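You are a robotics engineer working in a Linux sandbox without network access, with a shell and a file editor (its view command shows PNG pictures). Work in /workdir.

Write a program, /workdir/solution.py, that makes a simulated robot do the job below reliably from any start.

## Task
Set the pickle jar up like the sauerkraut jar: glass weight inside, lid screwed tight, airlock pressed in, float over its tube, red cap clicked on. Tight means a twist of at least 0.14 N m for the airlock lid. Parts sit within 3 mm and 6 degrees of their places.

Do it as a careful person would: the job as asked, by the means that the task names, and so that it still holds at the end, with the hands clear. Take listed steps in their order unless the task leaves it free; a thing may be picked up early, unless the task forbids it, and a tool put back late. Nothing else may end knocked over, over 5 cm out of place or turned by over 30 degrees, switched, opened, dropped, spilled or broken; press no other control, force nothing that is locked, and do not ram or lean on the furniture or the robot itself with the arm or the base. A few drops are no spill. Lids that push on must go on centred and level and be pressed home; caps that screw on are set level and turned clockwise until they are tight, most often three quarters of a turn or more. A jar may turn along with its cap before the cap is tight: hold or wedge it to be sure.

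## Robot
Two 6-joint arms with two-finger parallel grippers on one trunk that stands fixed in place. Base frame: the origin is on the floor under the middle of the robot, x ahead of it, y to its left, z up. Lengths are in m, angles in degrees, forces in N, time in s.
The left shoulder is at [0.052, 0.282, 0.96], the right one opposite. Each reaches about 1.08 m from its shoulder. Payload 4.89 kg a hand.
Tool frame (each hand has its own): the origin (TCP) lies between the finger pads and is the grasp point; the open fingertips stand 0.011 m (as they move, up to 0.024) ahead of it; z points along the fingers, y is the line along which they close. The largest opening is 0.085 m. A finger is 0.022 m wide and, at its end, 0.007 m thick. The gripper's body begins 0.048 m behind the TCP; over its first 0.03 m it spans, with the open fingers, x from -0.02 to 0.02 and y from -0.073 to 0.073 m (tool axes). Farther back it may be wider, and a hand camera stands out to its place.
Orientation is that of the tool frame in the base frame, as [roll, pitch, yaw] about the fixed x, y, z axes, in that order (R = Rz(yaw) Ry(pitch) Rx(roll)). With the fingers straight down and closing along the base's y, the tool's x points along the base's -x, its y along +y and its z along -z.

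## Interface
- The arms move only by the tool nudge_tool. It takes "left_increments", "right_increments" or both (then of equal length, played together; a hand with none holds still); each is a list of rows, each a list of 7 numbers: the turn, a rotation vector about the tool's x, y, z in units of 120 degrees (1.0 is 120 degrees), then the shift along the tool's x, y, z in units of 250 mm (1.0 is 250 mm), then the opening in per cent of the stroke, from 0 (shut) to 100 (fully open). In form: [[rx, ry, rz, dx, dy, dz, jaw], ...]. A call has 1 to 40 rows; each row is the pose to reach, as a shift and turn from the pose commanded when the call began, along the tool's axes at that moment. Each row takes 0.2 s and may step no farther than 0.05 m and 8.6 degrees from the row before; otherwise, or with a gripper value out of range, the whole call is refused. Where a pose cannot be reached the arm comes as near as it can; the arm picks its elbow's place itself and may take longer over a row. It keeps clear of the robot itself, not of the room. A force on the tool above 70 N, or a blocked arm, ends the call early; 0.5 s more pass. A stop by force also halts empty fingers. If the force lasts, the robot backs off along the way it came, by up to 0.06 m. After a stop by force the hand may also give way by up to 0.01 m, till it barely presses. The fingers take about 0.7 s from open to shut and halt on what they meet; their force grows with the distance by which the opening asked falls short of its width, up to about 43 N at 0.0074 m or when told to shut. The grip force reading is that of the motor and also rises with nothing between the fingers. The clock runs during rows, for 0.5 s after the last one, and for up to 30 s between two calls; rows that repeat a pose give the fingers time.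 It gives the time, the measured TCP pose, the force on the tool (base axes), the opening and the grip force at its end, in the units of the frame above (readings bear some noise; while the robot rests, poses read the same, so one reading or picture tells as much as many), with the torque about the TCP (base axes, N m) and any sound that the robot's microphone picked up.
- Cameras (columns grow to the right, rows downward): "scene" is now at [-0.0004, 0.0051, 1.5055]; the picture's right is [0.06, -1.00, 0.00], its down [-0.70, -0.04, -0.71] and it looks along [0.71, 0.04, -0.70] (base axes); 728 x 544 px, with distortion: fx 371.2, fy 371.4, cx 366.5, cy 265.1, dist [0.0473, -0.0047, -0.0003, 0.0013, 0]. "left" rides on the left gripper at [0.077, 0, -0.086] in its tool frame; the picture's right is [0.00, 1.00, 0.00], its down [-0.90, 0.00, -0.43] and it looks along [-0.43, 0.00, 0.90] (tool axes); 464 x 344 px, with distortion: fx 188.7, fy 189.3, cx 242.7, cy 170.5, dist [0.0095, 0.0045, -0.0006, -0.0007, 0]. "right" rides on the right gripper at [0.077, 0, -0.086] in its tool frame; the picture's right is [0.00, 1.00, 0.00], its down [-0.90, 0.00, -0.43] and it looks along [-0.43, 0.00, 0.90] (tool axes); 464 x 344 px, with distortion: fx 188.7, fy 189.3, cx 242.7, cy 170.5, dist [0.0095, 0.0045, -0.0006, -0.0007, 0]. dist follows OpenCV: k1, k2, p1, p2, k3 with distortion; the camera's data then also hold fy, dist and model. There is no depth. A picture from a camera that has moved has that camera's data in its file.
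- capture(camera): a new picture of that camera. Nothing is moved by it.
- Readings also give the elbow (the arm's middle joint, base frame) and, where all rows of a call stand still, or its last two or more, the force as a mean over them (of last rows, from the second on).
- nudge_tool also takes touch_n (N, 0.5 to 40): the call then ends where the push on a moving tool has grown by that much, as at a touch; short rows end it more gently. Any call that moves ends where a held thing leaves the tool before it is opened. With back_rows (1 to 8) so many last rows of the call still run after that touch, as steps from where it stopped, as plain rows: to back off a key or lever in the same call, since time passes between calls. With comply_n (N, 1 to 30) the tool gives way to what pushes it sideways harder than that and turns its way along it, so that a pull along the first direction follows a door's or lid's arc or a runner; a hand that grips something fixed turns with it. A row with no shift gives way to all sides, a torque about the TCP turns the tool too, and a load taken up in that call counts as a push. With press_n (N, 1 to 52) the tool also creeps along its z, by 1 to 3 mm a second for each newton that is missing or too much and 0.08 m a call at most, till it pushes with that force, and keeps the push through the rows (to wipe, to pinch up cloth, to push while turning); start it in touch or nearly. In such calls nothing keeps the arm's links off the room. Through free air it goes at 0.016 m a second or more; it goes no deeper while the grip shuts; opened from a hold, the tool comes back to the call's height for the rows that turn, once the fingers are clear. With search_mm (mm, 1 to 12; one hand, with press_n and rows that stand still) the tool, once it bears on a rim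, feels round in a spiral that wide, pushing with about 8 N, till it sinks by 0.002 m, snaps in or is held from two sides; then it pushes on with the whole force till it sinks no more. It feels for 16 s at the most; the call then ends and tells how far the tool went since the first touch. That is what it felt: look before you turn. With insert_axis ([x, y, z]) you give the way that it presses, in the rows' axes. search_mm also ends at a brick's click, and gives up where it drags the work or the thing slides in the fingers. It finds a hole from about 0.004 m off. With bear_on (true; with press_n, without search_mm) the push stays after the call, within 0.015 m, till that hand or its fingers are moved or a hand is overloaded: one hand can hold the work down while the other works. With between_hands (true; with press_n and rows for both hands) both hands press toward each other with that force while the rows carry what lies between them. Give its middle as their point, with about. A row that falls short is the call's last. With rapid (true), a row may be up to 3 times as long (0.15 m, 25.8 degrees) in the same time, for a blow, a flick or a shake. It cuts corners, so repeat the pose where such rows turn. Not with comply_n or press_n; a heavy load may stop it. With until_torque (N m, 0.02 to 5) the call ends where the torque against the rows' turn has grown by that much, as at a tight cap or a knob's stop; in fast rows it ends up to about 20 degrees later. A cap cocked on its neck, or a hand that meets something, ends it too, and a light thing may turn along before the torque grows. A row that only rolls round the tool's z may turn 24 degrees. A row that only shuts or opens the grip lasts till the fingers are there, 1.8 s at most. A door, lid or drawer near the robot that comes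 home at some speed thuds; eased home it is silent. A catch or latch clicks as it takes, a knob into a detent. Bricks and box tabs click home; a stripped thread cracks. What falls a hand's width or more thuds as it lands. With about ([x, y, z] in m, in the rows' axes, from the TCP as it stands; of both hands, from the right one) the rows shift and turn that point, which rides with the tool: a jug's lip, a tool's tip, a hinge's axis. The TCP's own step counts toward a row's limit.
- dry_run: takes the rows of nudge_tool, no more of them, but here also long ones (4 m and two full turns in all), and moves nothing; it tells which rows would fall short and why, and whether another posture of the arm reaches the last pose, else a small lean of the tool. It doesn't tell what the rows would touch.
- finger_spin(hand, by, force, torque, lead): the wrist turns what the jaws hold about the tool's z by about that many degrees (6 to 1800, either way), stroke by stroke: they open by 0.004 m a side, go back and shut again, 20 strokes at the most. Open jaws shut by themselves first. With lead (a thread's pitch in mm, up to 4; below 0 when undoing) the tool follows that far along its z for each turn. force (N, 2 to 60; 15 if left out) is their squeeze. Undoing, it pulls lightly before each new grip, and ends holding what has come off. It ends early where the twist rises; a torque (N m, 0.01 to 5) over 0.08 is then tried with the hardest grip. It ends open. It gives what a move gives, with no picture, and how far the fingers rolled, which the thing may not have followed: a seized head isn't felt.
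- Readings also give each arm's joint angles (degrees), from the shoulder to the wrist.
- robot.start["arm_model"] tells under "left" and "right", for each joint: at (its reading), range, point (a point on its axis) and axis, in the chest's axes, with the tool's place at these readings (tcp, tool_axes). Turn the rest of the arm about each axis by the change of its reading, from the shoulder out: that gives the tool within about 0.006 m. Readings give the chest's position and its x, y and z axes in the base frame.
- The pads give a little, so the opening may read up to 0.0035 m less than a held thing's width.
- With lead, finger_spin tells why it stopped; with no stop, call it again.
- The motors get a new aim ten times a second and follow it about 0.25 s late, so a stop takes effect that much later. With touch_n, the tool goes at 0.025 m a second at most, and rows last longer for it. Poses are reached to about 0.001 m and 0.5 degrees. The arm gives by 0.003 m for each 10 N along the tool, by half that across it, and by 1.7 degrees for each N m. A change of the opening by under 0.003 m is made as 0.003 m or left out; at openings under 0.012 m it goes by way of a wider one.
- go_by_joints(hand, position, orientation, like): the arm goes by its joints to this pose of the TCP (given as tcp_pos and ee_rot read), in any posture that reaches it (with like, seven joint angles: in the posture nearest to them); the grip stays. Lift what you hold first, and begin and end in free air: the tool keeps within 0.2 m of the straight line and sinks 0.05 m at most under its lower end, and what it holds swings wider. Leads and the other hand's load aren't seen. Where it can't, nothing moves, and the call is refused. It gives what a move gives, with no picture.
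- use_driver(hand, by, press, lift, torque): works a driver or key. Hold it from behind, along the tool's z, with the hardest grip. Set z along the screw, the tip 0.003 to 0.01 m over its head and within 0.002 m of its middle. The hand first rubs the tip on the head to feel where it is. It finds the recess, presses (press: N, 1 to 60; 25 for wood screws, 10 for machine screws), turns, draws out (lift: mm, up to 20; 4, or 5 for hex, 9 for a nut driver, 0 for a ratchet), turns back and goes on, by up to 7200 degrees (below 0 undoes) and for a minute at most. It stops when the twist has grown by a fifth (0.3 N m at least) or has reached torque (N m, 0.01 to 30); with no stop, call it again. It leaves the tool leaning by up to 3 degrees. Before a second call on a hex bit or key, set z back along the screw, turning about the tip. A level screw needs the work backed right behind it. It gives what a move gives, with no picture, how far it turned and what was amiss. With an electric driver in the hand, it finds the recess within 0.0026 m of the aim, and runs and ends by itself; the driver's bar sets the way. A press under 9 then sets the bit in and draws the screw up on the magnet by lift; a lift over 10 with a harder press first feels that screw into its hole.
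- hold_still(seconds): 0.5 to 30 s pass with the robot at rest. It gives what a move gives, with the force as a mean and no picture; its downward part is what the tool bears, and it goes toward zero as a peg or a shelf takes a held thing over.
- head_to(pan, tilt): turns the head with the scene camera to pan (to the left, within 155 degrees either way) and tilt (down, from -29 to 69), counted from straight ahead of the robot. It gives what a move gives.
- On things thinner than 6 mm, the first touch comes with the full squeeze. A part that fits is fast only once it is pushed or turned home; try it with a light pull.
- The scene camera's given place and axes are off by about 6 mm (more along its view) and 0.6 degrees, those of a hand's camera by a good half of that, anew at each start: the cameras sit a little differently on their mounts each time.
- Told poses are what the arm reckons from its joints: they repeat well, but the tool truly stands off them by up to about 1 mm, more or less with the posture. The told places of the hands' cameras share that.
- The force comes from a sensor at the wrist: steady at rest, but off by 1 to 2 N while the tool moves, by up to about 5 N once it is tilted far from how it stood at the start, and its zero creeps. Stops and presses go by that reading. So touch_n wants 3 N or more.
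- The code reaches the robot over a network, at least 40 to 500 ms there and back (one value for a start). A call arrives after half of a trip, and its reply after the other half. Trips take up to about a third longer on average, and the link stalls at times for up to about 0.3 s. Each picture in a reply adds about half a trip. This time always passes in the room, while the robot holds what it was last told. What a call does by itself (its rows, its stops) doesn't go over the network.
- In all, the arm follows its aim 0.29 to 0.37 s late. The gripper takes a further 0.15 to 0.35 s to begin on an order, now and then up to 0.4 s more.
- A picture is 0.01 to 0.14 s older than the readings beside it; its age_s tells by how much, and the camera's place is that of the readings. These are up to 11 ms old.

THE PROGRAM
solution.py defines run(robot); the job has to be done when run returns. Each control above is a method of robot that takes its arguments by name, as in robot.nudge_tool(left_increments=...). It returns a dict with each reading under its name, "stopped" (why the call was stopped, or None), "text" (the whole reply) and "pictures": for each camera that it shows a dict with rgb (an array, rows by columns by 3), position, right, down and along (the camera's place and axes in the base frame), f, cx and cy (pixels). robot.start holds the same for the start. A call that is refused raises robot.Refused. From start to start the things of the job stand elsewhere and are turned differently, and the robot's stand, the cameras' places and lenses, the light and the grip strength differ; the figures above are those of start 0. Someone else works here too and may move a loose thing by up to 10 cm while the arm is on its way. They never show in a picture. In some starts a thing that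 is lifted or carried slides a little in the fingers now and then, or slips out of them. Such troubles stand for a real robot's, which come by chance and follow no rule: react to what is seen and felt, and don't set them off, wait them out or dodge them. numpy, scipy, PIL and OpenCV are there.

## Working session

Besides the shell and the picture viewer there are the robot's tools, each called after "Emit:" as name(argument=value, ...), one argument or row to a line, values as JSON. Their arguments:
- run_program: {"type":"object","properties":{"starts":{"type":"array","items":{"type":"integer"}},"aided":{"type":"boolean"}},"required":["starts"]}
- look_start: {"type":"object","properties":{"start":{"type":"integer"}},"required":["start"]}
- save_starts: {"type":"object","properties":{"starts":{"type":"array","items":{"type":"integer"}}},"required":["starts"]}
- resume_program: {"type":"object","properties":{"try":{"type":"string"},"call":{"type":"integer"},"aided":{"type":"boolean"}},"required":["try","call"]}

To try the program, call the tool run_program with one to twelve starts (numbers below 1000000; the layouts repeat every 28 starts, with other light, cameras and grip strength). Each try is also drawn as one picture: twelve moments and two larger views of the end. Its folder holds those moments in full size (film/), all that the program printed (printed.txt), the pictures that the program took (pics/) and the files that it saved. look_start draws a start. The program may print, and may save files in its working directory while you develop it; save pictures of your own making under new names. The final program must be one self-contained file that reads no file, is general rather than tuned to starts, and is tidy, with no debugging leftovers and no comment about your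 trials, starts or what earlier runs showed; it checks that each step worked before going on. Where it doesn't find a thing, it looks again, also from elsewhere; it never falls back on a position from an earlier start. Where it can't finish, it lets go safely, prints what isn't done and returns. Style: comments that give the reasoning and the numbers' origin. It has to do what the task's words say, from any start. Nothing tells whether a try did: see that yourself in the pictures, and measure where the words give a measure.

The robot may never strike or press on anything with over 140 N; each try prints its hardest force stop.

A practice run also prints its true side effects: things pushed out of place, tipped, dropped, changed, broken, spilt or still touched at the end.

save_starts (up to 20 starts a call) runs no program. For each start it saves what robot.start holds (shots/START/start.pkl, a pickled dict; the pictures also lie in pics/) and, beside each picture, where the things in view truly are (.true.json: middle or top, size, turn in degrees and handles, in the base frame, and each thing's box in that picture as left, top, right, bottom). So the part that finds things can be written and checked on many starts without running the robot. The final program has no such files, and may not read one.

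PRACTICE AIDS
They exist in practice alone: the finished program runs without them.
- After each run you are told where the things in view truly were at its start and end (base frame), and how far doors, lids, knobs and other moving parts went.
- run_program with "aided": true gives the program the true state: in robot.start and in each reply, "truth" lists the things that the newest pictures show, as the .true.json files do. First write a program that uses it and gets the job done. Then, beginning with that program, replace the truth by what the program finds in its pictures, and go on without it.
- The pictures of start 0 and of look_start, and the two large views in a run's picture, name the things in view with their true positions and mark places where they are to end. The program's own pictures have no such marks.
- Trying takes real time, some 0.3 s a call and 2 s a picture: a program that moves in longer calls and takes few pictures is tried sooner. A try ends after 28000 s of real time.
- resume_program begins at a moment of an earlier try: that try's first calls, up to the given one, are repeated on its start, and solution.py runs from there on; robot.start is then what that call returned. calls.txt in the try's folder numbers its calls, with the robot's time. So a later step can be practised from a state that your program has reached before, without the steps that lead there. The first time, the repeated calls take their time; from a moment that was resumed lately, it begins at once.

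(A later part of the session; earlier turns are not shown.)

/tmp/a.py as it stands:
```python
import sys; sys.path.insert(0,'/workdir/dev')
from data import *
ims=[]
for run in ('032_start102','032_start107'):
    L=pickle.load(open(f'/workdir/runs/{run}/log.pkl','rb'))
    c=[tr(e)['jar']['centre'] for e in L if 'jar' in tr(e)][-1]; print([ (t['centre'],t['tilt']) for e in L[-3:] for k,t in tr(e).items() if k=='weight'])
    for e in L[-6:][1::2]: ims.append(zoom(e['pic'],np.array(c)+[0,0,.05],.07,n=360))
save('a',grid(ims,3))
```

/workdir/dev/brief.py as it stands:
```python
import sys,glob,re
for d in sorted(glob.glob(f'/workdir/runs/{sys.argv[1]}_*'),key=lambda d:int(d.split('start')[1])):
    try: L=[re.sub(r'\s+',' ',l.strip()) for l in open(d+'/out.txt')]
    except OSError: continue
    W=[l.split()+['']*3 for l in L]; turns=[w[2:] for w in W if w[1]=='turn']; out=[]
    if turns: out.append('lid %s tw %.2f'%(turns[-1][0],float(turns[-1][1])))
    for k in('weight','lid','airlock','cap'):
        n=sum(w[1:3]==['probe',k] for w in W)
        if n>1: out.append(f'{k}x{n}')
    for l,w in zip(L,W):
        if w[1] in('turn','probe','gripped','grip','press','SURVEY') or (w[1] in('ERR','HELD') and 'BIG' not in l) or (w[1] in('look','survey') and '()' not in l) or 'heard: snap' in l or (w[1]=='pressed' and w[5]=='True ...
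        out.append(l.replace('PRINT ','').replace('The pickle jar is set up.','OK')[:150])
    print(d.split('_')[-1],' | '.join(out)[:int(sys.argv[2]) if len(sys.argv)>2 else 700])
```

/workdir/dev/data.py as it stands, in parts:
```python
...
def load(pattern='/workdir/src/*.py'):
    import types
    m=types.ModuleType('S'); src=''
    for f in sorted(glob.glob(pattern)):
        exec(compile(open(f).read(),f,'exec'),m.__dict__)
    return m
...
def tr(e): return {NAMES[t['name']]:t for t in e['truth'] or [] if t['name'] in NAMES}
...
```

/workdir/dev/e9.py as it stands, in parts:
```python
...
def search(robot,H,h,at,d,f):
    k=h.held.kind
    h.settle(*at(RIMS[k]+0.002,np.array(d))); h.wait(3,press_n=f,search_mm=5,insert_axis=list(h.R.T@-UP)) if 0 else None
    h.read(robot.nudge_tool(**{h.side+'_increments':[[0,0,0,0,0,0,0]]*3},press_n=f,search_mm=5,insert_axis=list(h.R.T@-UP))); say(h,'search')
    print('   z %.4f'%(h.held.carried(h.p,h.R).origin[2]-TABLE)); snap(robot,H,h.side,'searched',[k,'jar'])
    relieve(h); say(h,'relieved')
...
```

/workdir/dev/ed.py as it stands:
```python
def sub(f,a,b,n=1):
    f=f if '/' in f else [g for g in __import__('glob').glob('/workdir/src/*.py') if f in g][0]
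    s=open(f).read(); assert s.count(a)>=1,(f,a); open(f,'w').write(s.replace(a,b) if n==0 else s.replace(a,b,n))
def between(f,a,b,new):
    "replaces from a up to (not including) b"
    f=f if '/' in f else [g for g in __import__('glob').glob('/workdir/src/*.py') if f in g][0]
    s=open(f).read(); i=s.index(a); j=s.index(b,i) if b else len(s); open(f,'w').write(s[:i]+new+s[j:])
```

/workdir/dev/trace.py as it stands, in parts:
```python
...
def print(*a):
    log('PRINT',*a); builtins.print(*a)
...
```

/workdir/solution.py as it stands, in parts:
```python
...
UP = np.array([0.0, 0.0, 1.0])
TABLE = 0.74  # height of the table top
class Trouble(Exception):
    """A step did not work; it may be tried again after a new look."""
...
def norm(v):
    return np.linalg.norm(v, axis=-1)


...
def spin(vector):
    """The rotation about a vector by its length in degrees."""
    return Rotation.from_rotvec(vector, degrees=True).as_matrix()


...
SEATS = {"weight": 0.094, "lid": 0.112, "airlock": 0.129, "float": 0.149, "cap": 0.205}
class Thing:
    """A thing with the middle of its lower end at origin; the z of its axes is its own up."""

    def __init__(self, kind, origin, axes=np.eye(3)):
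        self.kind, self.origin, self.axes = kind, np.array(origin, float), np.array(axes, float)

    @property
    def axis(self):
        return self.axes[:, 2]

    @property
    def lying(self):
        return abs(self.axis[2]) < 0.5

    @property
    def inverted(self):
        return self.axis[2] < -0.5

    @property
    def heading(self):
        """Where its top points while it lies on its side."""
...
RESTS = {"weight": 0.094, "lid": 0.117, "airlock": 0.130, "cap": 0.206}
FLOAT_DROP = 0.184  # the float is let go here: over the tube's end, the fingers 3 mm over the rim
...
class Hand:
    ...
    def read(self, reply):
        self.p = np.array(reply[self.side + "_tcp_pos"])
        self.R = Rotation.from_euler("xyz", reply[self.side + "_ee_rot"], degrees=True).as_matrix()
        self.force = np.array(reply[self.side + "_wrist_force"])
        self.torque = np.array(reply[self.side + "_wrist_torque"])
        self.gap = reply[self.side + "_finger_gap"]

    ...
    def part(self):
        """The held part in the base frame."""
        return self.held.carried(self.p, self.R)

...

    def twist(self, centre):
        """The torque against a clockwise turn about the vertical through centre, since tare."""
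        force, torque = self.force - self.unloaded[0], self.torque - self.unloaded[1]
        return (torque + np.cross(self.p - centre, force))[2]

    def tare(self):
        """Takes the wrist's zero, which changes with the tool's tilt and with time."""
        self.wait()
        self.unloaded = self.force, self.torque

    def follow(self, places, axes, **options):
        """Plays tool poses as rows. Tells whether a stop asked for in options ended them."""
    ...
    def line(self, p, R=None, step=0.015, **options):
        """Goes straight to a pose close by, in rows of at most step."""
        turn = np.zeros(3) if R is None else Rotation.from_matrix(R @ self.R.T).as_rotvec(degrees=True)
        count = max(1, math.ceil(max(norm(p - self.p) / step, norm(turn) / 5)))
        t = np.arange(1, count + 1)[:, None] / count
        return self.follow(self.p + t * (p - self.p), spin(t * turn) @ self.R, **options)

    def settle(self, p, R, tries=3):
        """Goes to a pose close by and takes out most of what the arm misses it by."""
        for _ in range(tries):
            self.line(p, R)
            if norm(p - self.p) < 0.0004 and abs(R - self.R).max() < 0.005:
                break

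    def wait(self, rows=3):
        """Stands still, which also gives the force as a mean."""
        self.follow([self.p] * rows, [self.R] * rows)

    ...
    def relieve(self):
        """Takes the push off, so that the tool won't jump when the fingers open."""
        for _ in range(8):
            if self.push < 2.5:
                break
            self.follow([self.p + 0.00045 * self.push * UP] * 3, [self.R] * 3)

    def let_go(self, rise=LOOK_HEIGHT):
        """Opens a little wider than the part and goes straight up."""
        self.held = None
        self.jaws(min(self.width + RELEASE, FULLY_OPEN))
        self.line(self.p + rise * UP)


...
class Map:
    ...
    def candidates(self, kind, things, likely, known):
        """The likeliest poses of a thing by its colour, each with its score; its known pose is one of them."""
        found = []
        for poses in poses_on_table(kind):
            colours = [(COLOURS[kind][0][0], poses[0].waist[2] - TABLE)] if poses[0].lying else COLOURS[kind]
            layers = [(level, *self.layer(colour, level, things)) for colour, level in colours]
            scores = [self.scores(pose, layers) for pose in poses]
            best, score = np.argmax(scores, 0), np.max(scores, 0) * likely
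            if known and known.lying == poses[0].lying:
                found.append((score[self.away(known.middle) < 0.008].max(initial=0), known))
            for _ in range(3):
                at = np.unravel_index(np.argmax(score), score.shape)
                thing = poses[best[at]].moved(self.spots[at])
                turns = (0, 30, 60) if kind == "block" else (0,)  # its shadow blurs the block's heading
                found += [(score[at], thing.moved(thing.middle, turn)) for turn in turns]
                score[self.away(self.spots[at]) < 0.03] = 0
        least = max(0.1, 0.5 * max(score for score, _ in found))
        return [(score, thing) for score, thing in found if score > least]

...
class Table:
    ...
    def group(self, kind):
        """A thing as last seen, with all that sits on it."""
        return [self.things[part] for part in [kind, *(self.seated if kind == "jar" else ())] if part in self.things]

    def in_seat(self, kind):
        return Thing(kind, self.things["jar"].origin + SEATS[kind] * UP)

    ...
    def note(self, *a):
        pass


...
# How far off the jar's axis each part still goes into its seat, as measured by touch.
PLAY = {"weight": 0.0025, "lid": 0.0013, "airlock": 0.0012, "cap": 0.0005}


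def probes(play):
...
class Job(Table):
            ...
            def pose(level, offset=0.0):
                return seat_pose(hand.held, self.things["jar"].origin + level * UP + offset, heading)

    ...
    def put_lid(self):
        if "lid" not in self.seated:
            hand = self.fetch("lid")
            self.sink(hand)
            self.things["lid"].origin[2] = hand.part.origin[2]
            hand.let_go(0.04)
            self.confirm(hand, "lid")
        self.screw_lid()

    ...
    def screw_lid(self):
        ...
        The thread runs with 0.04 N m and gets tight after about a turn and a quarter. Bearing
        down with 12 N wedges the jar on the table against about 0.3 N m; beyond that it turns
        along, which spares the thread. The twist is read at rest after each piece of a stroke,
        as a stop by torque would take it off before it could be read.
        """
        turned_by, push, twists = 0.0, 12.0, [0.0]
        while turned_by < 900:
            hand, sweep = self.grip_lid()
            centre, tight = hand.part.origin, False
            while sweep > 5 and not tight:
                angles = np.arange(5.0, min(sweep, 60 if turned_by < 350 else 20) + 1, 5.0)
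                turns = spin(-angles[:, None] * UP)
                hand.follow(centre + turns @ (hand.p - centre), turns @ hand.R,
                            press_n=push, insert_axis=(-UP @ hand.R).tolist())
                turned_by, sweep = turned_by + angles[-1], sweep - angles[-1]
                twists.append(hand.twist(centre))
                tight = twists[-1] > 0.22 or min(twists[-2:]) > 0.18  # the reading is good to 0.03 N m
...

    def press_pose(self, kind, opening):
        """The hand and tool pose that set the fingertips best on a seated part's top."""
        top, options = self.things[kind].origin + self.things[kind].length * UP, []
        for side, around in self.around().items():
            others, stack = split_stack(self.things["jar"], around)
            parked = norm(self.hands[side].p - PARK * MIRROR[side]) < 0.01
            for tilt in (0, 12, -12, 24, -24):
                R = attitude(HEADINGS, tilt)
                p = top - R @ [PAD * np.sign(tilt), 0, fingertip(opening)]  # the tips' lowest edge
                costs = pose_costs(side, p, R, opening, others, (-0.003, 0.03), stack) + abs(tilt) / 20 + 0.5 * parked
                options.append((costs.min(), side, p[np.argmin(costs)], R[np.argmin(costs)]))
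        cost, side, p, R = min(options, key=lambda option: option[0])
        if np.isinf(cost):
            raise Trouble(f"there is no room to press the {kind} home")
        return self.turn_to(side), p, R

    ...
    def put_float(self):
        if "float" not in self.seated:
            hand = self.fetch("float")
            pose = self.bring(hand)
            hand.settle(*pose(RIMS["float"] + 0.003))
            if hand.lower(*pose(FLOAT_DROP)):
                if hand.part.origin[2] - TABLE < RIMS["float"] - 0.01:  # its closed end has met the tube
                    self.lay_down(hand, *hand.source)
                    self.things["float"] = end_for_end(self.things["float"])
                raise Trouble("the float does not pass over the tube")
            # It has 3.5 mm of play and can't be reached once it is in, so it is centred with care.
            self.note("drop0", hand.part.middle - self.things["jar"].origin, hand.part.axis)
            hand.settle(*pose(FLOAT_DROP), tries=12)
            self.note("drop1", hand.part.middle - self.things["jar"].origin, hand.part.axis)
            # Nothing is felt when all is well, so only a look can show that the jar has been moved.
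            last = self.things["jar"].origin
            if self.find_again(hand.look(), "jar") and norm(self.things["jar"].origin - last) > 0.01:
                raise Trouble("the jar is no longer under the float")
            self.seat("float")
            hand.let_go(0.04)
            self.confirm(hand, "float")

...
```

```bash
cd /workdir && python3 - <<'EOF'
import sys; sys.path.insert(0,'dev')
from ed import *
sub('hand','''    def settle(self, p, R, tries=3):''','''    def settle(self, p, R):''')
sub('hand','''range(tries)''','''range(3)''')
between('job','''            # It has 3.5 mm of play''','''            # Nothing is felt when all is well''','''            # It has 3.5 mm of play, bounces by about 1 mm and can't be reached once it is in, so the
            # move is repeated until the arm happens to land within 0.5 mm.
            for count in range(20):
                hand.wait()
                if norm((hand.part.middle - self.things["jar"].origin)[:2]) < 0.0005:
                    break
                hand.line(*pose(FLOAT_DROP))
            self.note("drop", count, (hand.part.middle - self.things["jar"].origin)[:2] * 1000)
''')
sub('job','''            self.things["lid"].origin[2] = hand.part.origin[2]
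            hand.let_go(0.04)''','''            hand.let_go(0.04)''')
between('job','''            centre, tight = hand.part.origin, False''','''    def press_pose''','''            lid, tight = self.things["lid"], False
            while sweep > 5 and not tight:
                angles = np.arange(5.0, min(sweep, 60 if turned_by < 350 else 20) + 1, 5.0)
                centre, turns = hand.part.origin, spin(-angles[:, None] * UP)
                hand.follow(centre + turns @ (hand.p - centre), turns @ hand.R,
                            press_n=push, insert_axis=(-UP @ hand.R).tolist())
                turned_by, sweep = turned_by + angles[-1], sweep - angles[-1]
                lid.origin[2] = max(TABLE + SEATS["lid"], lid.origin[2] - LEAD * angles[-1] / 360)
                twists.append(hand.twist)
                tight = twists[-1] > 0.22 or min(twists[-2:]) > 0.18  # the reading is good to 0.03 N m
                if min(twists[-2:]) > 0.10:  # the jar turns along too soon: wedge it harder
                    push = min(push + 4, 24)
                self.note("turn", turned_by, twists[-1], hand.push, hand.part.origin[2] - TABLE, (hand.part.origin - lid.origin)[:2] * 1000, (hand.force - hand.unloaded[0])[:2], hand.part.axis[:2] * 57)
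            hand.relieve()
            for thing in self.group("jar"):  # the jar has followed the fingers
                thing.origin[:2] = hand.part.origin[:2]
            hand.let_go(0.04)
            if tight:
                lid.origin[2] = TABLE + SEATS["lid"]
                return
        raise Trouble("the lid does not get tight")

''')
between('hand','''    def twist(self, centre):''','''    def tare''','''    @property
    def twist(self):
        """The torque against a clockwise turn of the held part about the vertical, since tare."""
        force, torque = self.force - self.unloaded[0], self.torque - self.unloaded[1]
        return (torque + np.cross(self.p - self.part.origin, force))[2]

''')
sub('table','''        return Thing(kind, self.things["jar"].origin + SEATS[kind] * UP)''','''        """A part as it is set on the jar; the lid is then still to be screwed down."""
        return Thing(kind, self.things["jar"].origin + (RESTS if kind == "lid" else SEATS)[kind] * UP)''')
sub('job','''PLAY = {"weight": 0.0025, "lid": 0.0013, "airlock": 0.0012, "cap": 0.0005}
''','''PLAY = {"weight": 0.0025, "lid": 0.0013, "airlock": 0.0012, "cap": 0.0005}
LEAD = 0.004  # how far the lid sinks in a turn, measured likewise
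''')
EOF
cat src/*.py dev/trace.py > solution.py && python3 -c "import ast;ast.parse(open('solution.py').read())"
```

```text
(no output)
```

Emit:
run_program(
  starts=[116,117,118,119,120,121,122,123],
  aided=true,
)

```text
start 116: the program ran to its end; ended at 505 s after 291 calls; force stops 0; side effects: none; picture: runs/038_start116/film.png
truly, at the start (base frame, m): pickle jar middle [0.767, 0.078, 0.803], turned -38.0 degrees; glass weight middle [0.996, 0.096, 0.754], turned -162.0 degrees; airlock float middle [0.814, -0.062, 0.763], turned 106.0 degrees; airlock lid middle [0.792, -0.143, 0.757], turned -6.0 degrees; airlock middle [0.867, -0.22, 0.757], turned -3.0 degrees; airlock cap middle [0.973, -0.058, 0.746], turned -9.0 degrees; drying block middle [0.89, -0.15, 0.754], turned -90.0 degrees
truly, at the end (base frame, m): pickle jar middle [0.76, 0.079, 0.803], turned -67.0 degrees; glass weight middle [0.759, 0.08, 0.848], turned 160.0 degrees; airlock float middle [0.76, 0.08, 0.913], turned 112.0 degrees; airlock lid middle [0.76, 0.079, 0.869], turned -116.0 degrees; airlock middle [0.76, 0.079, 0.911], turned -139.0 degrees; airlock cap middle [0.76, 0.079, 0.951], turned 4.0 degrees
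The pickle jar is set up.

start 117: the program ran to its end; ended at 618 s after 256 calls; force stops 0; side effects: none; picture: runs/038_start117/film.png
truly, at the start (base frame, m): pickle jar middle [0.78, 0.018, 0.803], turned 100.0 degrees; glass weight middle [0.879, 0.182, 0.754], turned 98.0 degrees; airlock float middle [0.739, 0.099, 0.763], turned 2.0 degrees; airlock lid middle [0.753, 0.313, 0.757], turned 73.0 degrees; airlock middle [0.982, -0.057, 0.757], turned 61.0 degrees; airlock cap middle [0.733, -0.094, 0.746], turned 49.0 degrees; drying block middle [0.89, -0.05, 0.754], turned -90.0 degrees
truly, at the end (base frame, m): pickle jar middle [0.78, 0.018, 0.803], turned 100.0 degrees; glass weight middle [0.78, 0.018, 0.848], turned 88.0 degrees; airlock float middle [0.739, 0.099, 0.763], turned 2.0 degrees; airlock lid middle [0.758, 0.219, 0.757], turned -114.0 degrees; airlock middle [0.982, -0.057, 0.757], turned 61.0 degrees; airlock cap middle [0.733, -0.094, 0.746], turned 49.0 degrees
Setting the lid: the lid left the fingers.
Setting the lid: there is no way to get at the lid.
Setting the lid: there is no way to get at the lid.
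Setting the lid: there is no way to get at the lid.
Setting the lid: there is no way to get at the lid.
Setting the lid: there is no way to get at the lid.
Setting the lid: there is no way to get at the lid.
Setting the lid: there is no way to get at the lid.
Not done: lid screwed tight, airlock pressed in, float over its tube, red cap clicked on.

start 118: the program ran to its end; ended at 494 s after 271 calls; force stops 0; side effects: none; picture: runs/038_start118/film.png
truly, at the start (base frame, m): pickle jar middle [0.946, 0.24, 0.803], turned -171.0 degrees; glass weight middle [0.776, 0.437, 0.754], turned -133.0 degrees; airlock float middle [0.762, -0.024, 0.763], turned 167.0 degrees; airlock lid middle [0.778, 0.267, 0.757], turned 107.0 degrees; airlock middle [0.724, 0.085, 0.757], turned 98.0 degrees; airlock cap middle [0.969, 0.087, 0.746], turned -162.0 degrees
truly, at the end (base frame, m): pickle jar middle [0.945, 0.241, 0.803], turned 180.0 degrees; glass weight middle [0.944, 0.241, 0.848], turned -162.0 degrees; airlock float middle [0.945, 0.239, 0.913], turned -166.0 degrees; airlock lid middle [0.945, 0.241, 0.869], turned -3.0 degrees; airlock middle [0.945, 0.241, 0.911], turned 180.0 degrees; airlock cap middle [0.945, 0.241, 0.951], turned -171.0 degrees
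The pickle jar is set up.

start 119: the program ran to its end; ended at 524 s after 239 calls; force stops 0; side effects: none; picture: runs/038_start119/film.png
truly, at the start (base frame, m): pickle jar middle [0.876, 0.075, 0.803], turned 175.0 degrees; glass weight middle [0.588, 0.085, 0.754], turned -164.0 degrees; airlock float middle [0.653, 0.083, 0.763], turned 61.0 degrees; airlock lid middle [0.812, 0.25, 0.757], turned 106.0 degrees; airlock middle [0.554, -0.071, 0.757], turned 40.0 degrees; airlock cap middle [0.753, 0.082, 0.746], turned -166.0 degrees; drying block middle [0.74, -0.05, 0.754], turned -90.0 degrees; sauerkraut jar middle [0.94, -0.03, 0.849], turned -90.0 degrees
truly, at the end (base frame, m): pickle jar middle [0.876, 0.074, 0.803], turned 165.0 degrees; glass weight middle [0.877, 0.074, 0.848], turned -154.0 degrees; airlock float middle [0.877, 0.074, 0.913], turned 57.0 degrees; airlock lid middle [0.876, 0.074, 0.869], turned -35.0 degrees; airlock middle [0.876, 0.074, 0.911], turned -167.0 degrees; airlock cap middle [0.876, 0.074, 0.951], turned -179.0 degrees
The pickle jar is set up.

start 120: the program ran to its end; ended at 577 s after 335 calls; force stops 0; side effects: none; picture: runs/038_start120/film.png
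truly, at the start (base frame, m): pickle jar middle [0.811, 0.17, 0.803], turned -172.0 degrees; glass weight middle [0.897, 0.273, 0.754], turned -180.0 degrees; airlock float middle [0.734, 0.196, 0.763], turned -57.0 degrees; airlock lid middle [0.758, 0.285, 0.757], turned -152.0 degrees; airlock middle [0.611, 0.122, 0.757], turned -166.0 degrees; airlock cap middle [0.711, 0.09, 0.746], turned 178.0 degrees; drying block middle [0.79, 0.05, 0.754], turned -90.0 degrees
truly, at the end (base frame, m): pickle jar middle [0.81, 0.171, 0.803], turned -175.0 degrees; glass weight middle [0.811, 0.171, 0.848], turned -173.0 degrees; airlock float middle [0.81, 0.173, 0.913], turned -77.0 degrees; airlock lid middle [0.81, 0.171, 0.869], turned 45.0 degrees; airlock middle [0.81, 0.171, 0.911], turned 165.0 degrees; airlock cap middle [0.81, 0.171, 0.951], turned -178.0 degrees
The pickle jar is set up.

start 121: the program ran to its end; ended at 681 s after 334 calls; force stops 0; side effects: none; picture: runs/038_start121/film.png
truly, at the start (base frame, m): pickle jar middle [0.638, 0.051, 0.803], turned -126.0 degrees; glass weight middle [0.48, -0.024, 0.754], turned 124.0 degrees; airlock float middle [0.73, -0.094, 0.763], turned 144.0 degrees; airlock lid middle [0.657, 0.217, 0.757], turned 69.0 degrees; airlock middle [0.44, 0.074, 0.757], turned -72.0 degrees; airlock cap middle [0.475, 0.099, 0.746], turned 107.0 degrees; sauerkraut jar middle [0.714, -0.191, 0.849], turned -135.0 degrees; drying block middle [0.559, -0.064, 0.754], turned -135.0 degrees
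truly, at the end (base frame, m): pickle jar middle [0.635, 0.055, 0.803], turned -147.0 degrees; glass weight middle [0.635, 0.056, 0.848], turned 111.0 degrees; airlock float middle [0.634, 0.055, 0.913], turned 115.0 degrees; airlock lid middle [0.635, 0.055, 0.869], turned -53.0 degrees; airlock middle [0.635, 0.055, 0.911], turned 10.0 degrees; airlock cap middle [0.635, 0.055, 0.951], turned 109.0 degrees
The pickle jar is set up.

start 122: the program ran to its end; ended at 672 s after 303 calls; force stops 0; side effects: none; picture: runs/038_start122/film.png
truly, at the start (base frame, m): pickle jar middle [0.859, 0.151, 0.803], turned 34.0 degrees; glass weight middle [0.963, 0.288, 0.754], turned 79.0 degrees; airlock float middle [0.76, -0.052, 0.763], turned 112.0 degrees; airlock lid middle [0.81, 0.286, 0.757], turned -35.0 degrees; airlock middle [0.982, 0.189, 0.757], turned 123.0 degrees; airlock cap middle [0.749, 0.015, 0.746], turned 105.0 degrees
truly, at the end (base frame, m): pickle jar middle [0.86, 0.15, 0.803], turned 24.0 degrees; glass weight middle [0.86, 0.15, 0.848], turned 29.0 degrees; airlock float middle [0.86, 0.148, 0.913], turned 137.0 degrees; airlock lid middle [0.86, 0.15, 0.869], turned -144.0 degrees; airlock middle [0.86, 0.15, 0.911], turned 170.0 degrees; airlock cap middle [0.86, 0.15, 0.951], turned 108.0 degrees
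The pickle jar is set up.

start 123: the program ran to its end; ended at 491 s after 258 calls; force stops 0; side effects: none; picture: runs/038_start123/film.png
truly, at the start (base frame, m): pickle jar middle [0.675, -0.028, 0.803], turned -20.0 degrees; glass weight middle [0.681, 0.237, 0.754], turned 118.0 degrees; airlock float middle [0.791, 0.287, 0.763], turned -102.0 degrees; airlock lid middle [0.808, 0.16, 0.757], turned -54.0 degrees; airlock middle [0.705, 0.091, 0.757], turned 113.0 degrees; airlock cap middle [0.856, 0.262, 0.746], turned 30.0 degrees; chew tower leaflet middle [0.931, 0.58, 0.873], turned 90.0 degrees
truly, at the end (base frame, m): pickle jar middle [0.673, -0.026, 0.803], turned -26.0 degrees; glass weight middle [0.675, -0.026, 0.848], turned 82.0 degrees; airlock float middle [0.673, -0.025, 0.913], turned -132.0 degrees; airlock lid middle [0.673, -0.026, 0.869], turned -164.0 degrees; airlock middle [0.673, -0.026, 0.911], turned 170.0 degrees; airlock cap middle [0.673, -0.026, 0.951], turned 0.0 degrees
The pickle jar is set up.
```

```bash
cd /workdir && python3 dev/brief.py 038 500; grep "turn" runs/038_start116/out.txt;  grep "turn" runs/038_start121/out.txt; sed -n '/gripped weight/,+22p' runs/038_start117/out.txt | cut -c1-150; python3 - <<'EOF'
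import sys; sys.path.insert(0,'/workdir/dev')
from data import *
L=pickle.load(open('runs/038_start117/log.pkl','rb'))
for e in L[8:16]:
    T=tr(e); print(e['tag'],e['cam'],T.get('lid'),e['things'].get('lid',[0,np.eye(3)])[1][2,2])
EOF
```

```text
start116 lid 490 tw 0.25 | capx2 | [272] look airlock () | [410] drop 13 (0.399 -0.2932) | [505] OK | [505] END cpu 50
start117 [139] EVENT heard: thud ; stopped in row 8 (left hand): the held thing left the tool; the commanded pose is now the measured one | [140] Setting the lid: the lid left the fingers. | [187] Setting the lid: there is no way to get at the lid. | [252] Setting the lid: there is no way to get at the lid. | [324] Setting the lid: there is no way to get at the lid. | [394] Setting the lid: there is no way to get at the lid. | [458] Setting the lid: there is no way to get at the lid. | [529] Setting the 
start118 lid 460 tw 0.26 | [74] MOVED weight 0.056 | [402] drop 0 (0.303 -0.2116) | [494] OK | [494] END cpu 49
start119 lid 460 tw 0.30 | [443] drop 2 (-0.08541 -0.2354) | [524] OK | [524] END cpu 48
start120 lid 450 tw 0.23 | capx18 | [78] MOVED weight 0.06385 | [395] drop 1 (-0.3365 0.3667) | [577] OK | [577] END cpu 54
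start121 lid 470 tw 0.21 | capx13 | [376] LAID | [504] drop 0 (-0.3057 0.1734) | [555] HELD cap (-0.8 0.3 3.4) tilt 0 3.021 BIG | [681] OK | [681] END cpu 72
start122 lid 460 tw 0.23 | lidx2 | capx5 | [379] LAID | [510] drop 0 (0.1941 -0.1785) | [550] missed cap (0.0001018 -0.000328 0.0002958) | [554] MOVED cap 0.08822 | [672] OK | [672] END cpu 61
start123 lid 450 tw 0.23 | airlockx2 | capx2 | [393] drop 0 (0.1873 -0.2723) | [491] OK | [491] END cpu 49
[194] turn 60 0.01805 12.1 0.1168 (1.261 0.3281) (2.9 2.5) (-0.09348 -0.03403)
[197] turn 120 0.0084 9.9 0.1158 (2.46 -1.008) (4.1 0.3) (-0.1401 -0.013)
[200] turn 180 0.01827 12.2 0.1152 (2.469 -2.1) (2.9 -3.7) (-0.1606 0.2311)
[204] turn 240 -0.01128 10.8 0.1146 (1.199 -2.303) (-0.3 -5.1) (0.1083 0.5699)
[207] turn 300 0.01905 12.5 0.1142 (0.09721 -0.06841) (-2.9 0) (0.4713 0.2548)
[208] turn 310 0.01908 10.9 0.1139 (-0.3257 -0.0281) (-2.8 0.7) (0.445 0.2435)
[246] turn 370 0.03985 11.5 0.1129 (1.057 1.365) (2 2.8) (0.03435 -0.09336)
[248] turn 390 0.02992 11.6 0.1128 (1.171 1.225) (1.9 3.1) (-0.09792 -0.299)
[249] turn 410 0.02995 10.8 0.1124 (1.833 0.993) (3.5 2.9) (-0.06707 -0.1873)
[251] turn 430 0.02987 11.1 0.1123 (2.172 0.5993) (4.8 2) (-0.2672 -0.1661)
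[252] turn 450 0.0197 11.7 0.112 (1.826 0.1481) (4.4 0.3) (-0.4938 0.0595)
[254] turn 470 0.1594 12.3 0.1115 (0.1188 -1.582) (-0.7 -5) (0.1161 -0.07949)
[255] turn 490 0.25 10.4 0.1117 (-0.7716 0.5581) (-1.3 0.8) (0.0819 -0.1144)
[235] turn 60 0.04996 10.6 0.1165 (0.8811 1.063) (0.5 1.2) (9.339e-17 1.567e-17)
[238] turn 120 0.02992 11.7 0.1155 (1.955 0.7476) (2.7 2) (1.591e-16 -6.814e-17)
[242] turn 180 0.02979 9.3 0.1151 (2.75 -0.5078) (2.5 -0.5) (-0.06342 0.2132)
[245] turn 240 0.03968 12.4 0.1144 (1.679 -1.561) (2.1 -3.1) (0.1524 0.1621)
[248] turn 300 0.03973 10.6 0.1138 (0.6671 -0.6475) (-4.1 -4.2) (0.2675 0.1656)
[250] turn 310 0.03993 11.6 0.1136 (0.3351 -0.2146) (-4.6 -1.4) (0.07599 0.06421)
[295] turn 370 0.03879 9.3 0.1128 (1.239 1.451) (1.5 2.9) (6.95e-17 -2.807e-18)
[297] turn 390 0.02936 9.4 0.1125 (1.607 1.45) (1.1 2.8) (-0.09879 -0.1002)
[299] turn 410 0.03902 10.6 0.1124 (2.223 0.7694) (2.5 3.2) (-0.3477 -0.08793)
[300] turn 430 0.0686 11.6 0.112 (2.528 -0.09641) (3.1 -0.7) (-0.2166 0.05055)
[302] turn 450 0.209 11.7 0.1118 (1.424 -0.7255) (0.4 -2.7) (-0.2383 0.2054)
[304] turn 470 0.21 12.1 0.1114 (1.231 0.2098) (-0.3 -0.1) (-0.1527 0.2751)
[83] gripped weight left tilt 12 w 0.018
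[93] grip weight 0.5438 0.5521 (-0.0008569 -0.0001472 -0.001042)
[93] look jar (0.4974 0.4654)
[93]   ERR jar (0.1 -0.7) 
[93]   HELD weight (0.4 -0.5 0.6) tilt 0 0.4039 
[107] probe weight (0 0 0) 0.09472
[111] look jar (0.276 0.502)
[111]   ERR jar (0.1 -0.8) 
[120] look lid (0.6326 0.7215)
[120]   ERR lid (0.8 -0.3) 
[133] gripped lid left tilt -0 w 0.074
[139] EVENT heard: thud ; stopped in row 8 (left hand): the held thing left the tool; the commanded pose is now the measured one
[140] PRINT Setting the lid: the lid left the fingers.
[187] survey stand (0.519 0.4771)
[187] survey sauerkraut (0.4785 0.4924)
[187] survey jar (0.3469 0.4672)
[187] survey lid (0.6732 0.6308)
[187] survey cap (0.8924 0.5984)
[187] survey float (0.504 0.5149)
[187] survey block (0.6482 0.5144)
[187] survey airlock (0.5353 0.4025)
[187] SURVEY True sauerkraut 0.3 jar 1.1 cap 0.6 float 0.3 block 0.4 airlock 1.0 lid 1.1
[187] PRINT Setting the lid: there is no way to get at the lid.
111 at jar left {'name': 'airlock lid', 'centre': [0.753, 0.313, 0.757], 'size': [0.074, 0.074, 0.034], 'yaw': 73.0, 'tilt': 0, 'foot_top_z': [0.74, 0.774]} 1.0
120 at lid left {'name': 'airlock lid', 'centre': [0.753, 0.313, 0.757], 'size': [0.074, 0.074, 0.034], 'yaw': 73.0, 'tilt': 0, 'foot_top_z': [0.74, 0.774]} 1.0
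151 right {'name': 'airlock lid', 'centre': [0.758, 0.219, 0.757], 'size': [0.074, 0.074, 0.034], 'yaw': -114.0, 'tilt': 180, 'foot_top_z': [0.74, 0.774]} 1.0
157 right {'name': 'airlock lid', 'centre': [0.758, 0.219, 0.757], 'size': [0.074, 0.074, 0.034], 'yaw': -114.0, 'tilt': 180, 'foot_top_z': [0.74, 0.774]} 1.0
164 right {'name': 'airlock lid', 'centre': [0.758, 0.219, 0.757], 'size': [0.074, 0.074, 0.034], 'yaw': -114.0, 'tilt': 180, 'foot_top_z': [0.74, 0.774]} 1.0
175 left {'name': 'airlock lid', 'centre': [0.758, 0.219, 0.757], 'size': [0.074, 0.074, 0.034], 'yaw': -114.0, 'tilt': 180, 'foot_top_z': [0.74, 0.774]} 1.0
180 left {'name': 'airlock lid', 'centre': [0.758, 0.219, 0.757], 'size': [0.074, 0.074, 0.034], 'yaw': -114.0, 'tilt': 180, 'foot_top_z': [0.74, 0.774]} 1.0
187 left {'name': 'airlock lid', 'centre': [0.758, 0.219, 0.757], 'size': [0.074, 0.074, 0.034], 'yaw': -114.0, 'tilt': 180, 'foot_top_z': [0.74, 0.774]} 1.0
```

```bash
cd /workdir && cat > dev/t_slips.py <<'EOF'
import sys,re,os; sys.path.insert(0,'/workdir/dev')
from data import *
n=0
for d in sorted(glob.glob('/workdir/runs/0*_start*')):
    if d.split('/')[-1][:3]<sys.argv[1] or not os.path.exists(d+'/log.pkl') or not os.path.exists(d+'/out.txt'): continue
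    txt=open(d+'/out.txt').read()
    if 'gripped' not in txt: continue
    n+=1; ev=re.findall(r'\[(\d+)\] PRINT[^\n]*the (\w+) left the fingers',txt)
    if not ev: continue
    L=pickle.load(open(d+'/log.pkl','rb')); inj=[int(x) for x in re.findall(r'\[(\d+)\] (?:FAULT|INJECT)',txt)]
    for t,k in ev:
        t=int(t); bef=[tr(e)[k] for e in L if e['tag'].split()[0].isdigit() and int(e['tag'].split()[0])<t and k in tr(e)]
        aft=[tr(e)[k] for e in L if e['tag'].split()[0].isdigit() and t<int(e['tag'].split()[0])<t+70 and k in tr(e)]
        print(d.split('/')[-1],t,k,'INJ' if any(0<=t-i<8 for i in inj) else 'real','thud' if re.search(r'\[(%d|%d|%d)\] EVENT heard: thud'%(t-2,t-1,t),txt) else '',bef[-1]['centre'] if bef else None,'->',(aft[0]['centre'],aft[0]['tilt']) if aft else None)
print(n,'runs')
EOF
cat dev/faults.py | head -30; python3 dev/t_slips.py 013
```

```text
# ---- development only: lets parts fall on purpose, to practise the recovery
_get=Spy.__getattr__
def _faulty(s,n):
    f=_get(s,n)
    if n!='nudge_tool': return f
    if 'plan' not in STATE:
        rng=np.random.default_rng(int(abs(sum(s.start['left_tcp_pos'])+3*sum(s.start['right_tcp_pos']))*1e5))
        STATE['plan']={k:int(rng.integers(3,26)) for k in FAULTS if rng.random()<FAULTS[k]}; log('FAULTS',STATE['plan'])
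    def g(**k):
        key=[q for q in k if q.endswith('increments')][0]; h=STATE['job'].hands[key.split('_')[0]]; rows=k[key]; plan=STATE['plan']
        if not(h.held and h.held.kind in plan and len(k)==1 and h.held.kind not in STATE['job'].seated and np.abs(np.array(rows)[:,:6]).max()>0.02): return f(**k)
        kind=h.held.kind; n=plan[kind]; plan[kind]-=len(rows)
        if plan[kind]>=0: return f(**k)
        del plan[kind]
        rows=[list(rows[min(i,len(rows)-1)]) for i in range(min(n+5,40))]
        for r in rows[n:]: r[6]=min(100,100*(h.width+0.011)/0.085)
        rep=f(**{key:rows}); log('DROPPED',kind,np.array(rep[h.side+'_tcp_pos']).round(2))
        rep=dict(f(**{key:[[0]*7]*4})); rep['stopped']='the held thing left the tool'
        return rep
    return g
Spy.__getattr__=_faulty
025_start56 80 weight real  [0.663, 0.282, 0.754] -> ([0.666, 0.281, 0.754], 0)
025_start56 452 float real thud [0.866, -0.086, 0.763] -> ([0.926, 0.067, 0.751], 89)
026_start63 90 weight real  [0.588, 0.085, 0.754] -> ([0.778, 0.148, 0.754], 0)
027_start70 95 weight real thud [0.643, 0.033, 0.754] -> ([0.643, 0.033, 0.754], 0)
027_start70 512 float real  [0.747, 0.066, 0.763] -> ([0.806, 0.079, 0.763], 180)
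027_start71 445 float real  [0.625, -0.034, 0.763] -> ([0.645, -0.045, 0.751], 89)
027_start71 605 cap real  [0.605, -0.137, 0.746] -> ([0.201, -0.058, 0.052], 180)
027_start72 380 float real  [0.79, 0.112, 0.763] -> ([1.112, 0.246, 0.751], 90)
027_start73 92 weight real  [0.898, 0.18, 0.754] -> ([0.899, 0.179, 0.754], 0)
027_start73 391 airlock real  [0.824, 0.012, 0.757] -> ([0.797, 0.174, 0.758], 90)
027_start74 370 airlock real  [0.774, 0.351, 0.758] -> ([0.794, 0.352, 0.758], 90)
027_start74 483 airlock real thud [0.794, 0.352, 0.758] -> ([0.789, 0.329, 0.758], 90)
027_start74 670 float real  [0.759, 0.098, 0.763] -> ([0.806, 0.301, 0.763], 180)
027_start75 161 lid real  [0.667, 0.345, 0.757] -> ([0.632, 0.253, 0.757], 180)
027_start76 155 lid real  [0.678, 0.174, 0.757] -> ([0.912, -0.075, 0.757], 180)
027_start77 365 float real  [0.835, 0.069, 0.763] -> ([0.893, 0.074, 0.751], 89)
027_start78 386 airlock real  [0.707, -0.004, 0.757] -> ([0.811, 0.047, 0.757], 90)
027_start78 662 float real  [0.82, 0.276, 0.763] -> ([0.768, 0.166, 0.751], 90)
027_start78 810 float real  [0.777, 0.263, 0.751] -> ([0.795, 0.26, 0.751], 89)
027_start79 96 weight real  [0.869, 0.26, 0.754] -> ([0.868, 0.261, 0.754], 0)
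027_start79 518 float real  [0.71, -0.002, 0.763] -> ([0.739, -0.018, 0.751], 89)
027_start80 464 float real  [0.833, 0.267, 0.763] -> ([0.789, 0.191, 0.751], 89)
027_start80 677 cap real  [0.844, 0.202, 0.746] -> None
027_start81 286 airlock real  [0.772, -0.023, 0.757] -> ([0.758, -0.022, 0.758], 90)
027_start81 514 cap real  [0.81, -0.095, 0.746] -> ([0.785, -0.054, 0.746], 0)
032_start100 215 lid real  [0.665, 0.128, 0.757] -> ([0.83, 0.174, 0.757], 0)
032_start100 615 cap real  [0.775, 0.257, 0.746] -> ([0.836, 0.222, 0.746], 180)
032_start101 504 cap real  [0.694, 0.103, 0.746] -> None
032_start102 105 weight real  [0.953, 0.152, 0.754] -> ([0.905, 0.274, 0.88], 0)
032_start103 302 airlock real  [0.794, -0.044, 0.757] -> ([-0.833, -0.299, 0.018], 90)
032_start105 113 weight real  [1.066, 0.159, 0.754] -> ([1.079, 0.149, 0.754], 0)
032_start105 217 weight real  [1.079, 0.149, 0.754] -> ([1.079, 0.147, 0.754], 0)
032_start105 321 weight real  [1.079, 0.147, 0.754] -> ([1.084, 0.144, 0.754], 0)
032_start105 746 float real  [0.835, 0.069, 0.763] -> ([0.87, 0.109, 0.751], 89)
032_start105 928 float real thud [0.733, 0.165, 1.0] -> ([0.727, 0.111, 0.751], 90)
032_start106 108 weight real  [0.841, 0.198, 0.754] -> ([0.797, 0.105, 0.848], 180)
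032_start107 121 weight real  [0.913, 0.192, 0.754] -> ([0.887, 0.106, 0.85], 136)
032_start108 82 weight real  [0.841, 0.106, 0.754] -> ([0.842, 0.108, 0.754], 0)
032_start108 177 weight real  [0.842, 0.108, 0.754] -> ([0.845, 0.106, 0.754], 0)
032_start108 275 weight real  [0.845, 0.106, 0.754] -> ([0.846, 0.102, 0.754], 0)
032_start108 694 float real  [0.833, 0.267, 0.763] -> ([0.857, 0.286, 0.751], 89)
032_start108 888 cap real  [0.844, 0.202, 0.746] -> None
032_start108 981 cap real  [0.844, 0.202, 0.746] -> ([0.728, 0.189, 0.746], 180)
032_start109 441 cap real  [0.81, -0.095, 0.746] -> ([0.772, -0.036, 0.746], 180)
032_start111 456 cap real  [0.691, 0.066, 0.746] -> ([0.744, 0.133, 0.746], 0)
036_start112 370 float real  [0.866, -0.086, 0.763] -> ([1.22, -0.134, 0.751], 89)
036_start115 138 weight real  [0.907, 0.107, 0.754] -> ([0.897, 0.097, 0.754], 0)
036_start115 237 weight real  [0.897, 0.097, 0.754] -> ([0.896, 0.088, 0.754], 0)
038_start117 140 lid real thud [0.753, 0.313, 0.757] -> ([0.758, 0.219, 0.757], 180)
70 runs
```

```bash
cd /workdir && cat dev/t_fallen.py; grep -n "" runs/038_start117/calls.txt | sed -n 45,62p
```

```text
import sys,time; sys.path.insert(0,'/workdir/dev')
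from data import *
from multiprocessing import Pool
S=load(); MODE=sys.argv[1]
def one(i):
    W=world(S,i); rng=np.random.default_rng(i); out=[]; J=S.Job.__new__(S.Job)
    sk=W['sauerkraut'].origin; A=W['stand'].axes
    J.corners=J.sure_corners=np.array([(sk+A@[x,y,0])[:2] for x,y in ((-.41,-.12),(.35,-.12),(.35,1),(-.41,1))])
    order=list(S.SEATS)
    for k in order:
        J.things={q:t for q,t in W.items() if q not in order[:order.index(k)+1]}; J.seated=[]
        for q in order[:order.index(k)]: J.seat(q)
        n=0
        while n<(3 if k in('float','airlock') and MODE=='fall' else 2):
            if MODE=='fall':
                spot=W[k].middle+rng.random()*(W['jar'].origin-W[k].middle)+np.r_[rng.normal(size=2)*0.05,0]
                th=list(S.poses_on_table(k))[-1][0].moved(spot,rng.random()*360 if k in('float','airlock') else 0)
            else:
                a=rng.random()*6.283; spot=W[k].middle+rng.uniform(.05,.1)*np.array([np.cos(a),np.sin(a),0]); th=W[k].moved(spot)
            if S.room_for(th.spheres(),J.things.values(),-9)<(0.001 if MODE=='fall' else 0.015) or S.within(J.corners,spot)<0.03: continue
            n+=1; J.things[k]=th; t0=time.process_time()
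            try: g=S.best_grip(th,J.things['jar'],J.free_spots(th),J.around(k)); r='move' if g.stopover else 'dear' if g.cost>S.DEAR else 'direct'
            except S.Trouble: r='NONE'
            d={q:round(float(S.room_for(th.spheres(),[t],-9)),3) for q,t in J.things.items() if q!=k}; near=min(d,key=d.get)
            out.append((i,k,r,near,d[near],time.process_time()-t0,{q:(t.origin,t.axes) for q,t in J.things.items()})); del J.things[k]
    return out
if __name__=='__main__':
    R=sum(Pool(2).map(one,range(28)),[]); pickle.dump(R,open(f'/tmp/F_{MODE}.pkl','wb'))
    for k in S.SEATS:
        print(k,{r:sum(x[1:3]==(k,r) for x in R) for r in('direct','move','dear','NONE')},'cpu %.1f'%max(x[5] for x in R if x[1]==k),[(x[0],x[3],x[4],x[6][k][0][:2].round(2).tolist()) for x in R if x[1:3]==(k,'NONE')])
45:45 96.2 s nudge_tool
46:46 97.1 s nudge_tool
47:47 98.4 s nudge_tool
48:48 100.3 s nudge_tool
49:49 101.3 s nudge_tool
50:50 102.2 s nudge_tool
51:51 103.2 s nudge_tool
52:52 106.7 s nudge_tool
53:53 108.4 s nudge_tool
54:54 109.9 s nudge_tool
55:55 111.3 s nudge_tool
56:56 111.3 s capture
57:57 114.0 s nudge_tool
58:58 117.2 s nudge_tool
59:59 118.3 s nudge_tool
60:60 119.7 s nudge_tool
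61:61 119.7 s capture
62:62 121.1 s nudge_tool
```

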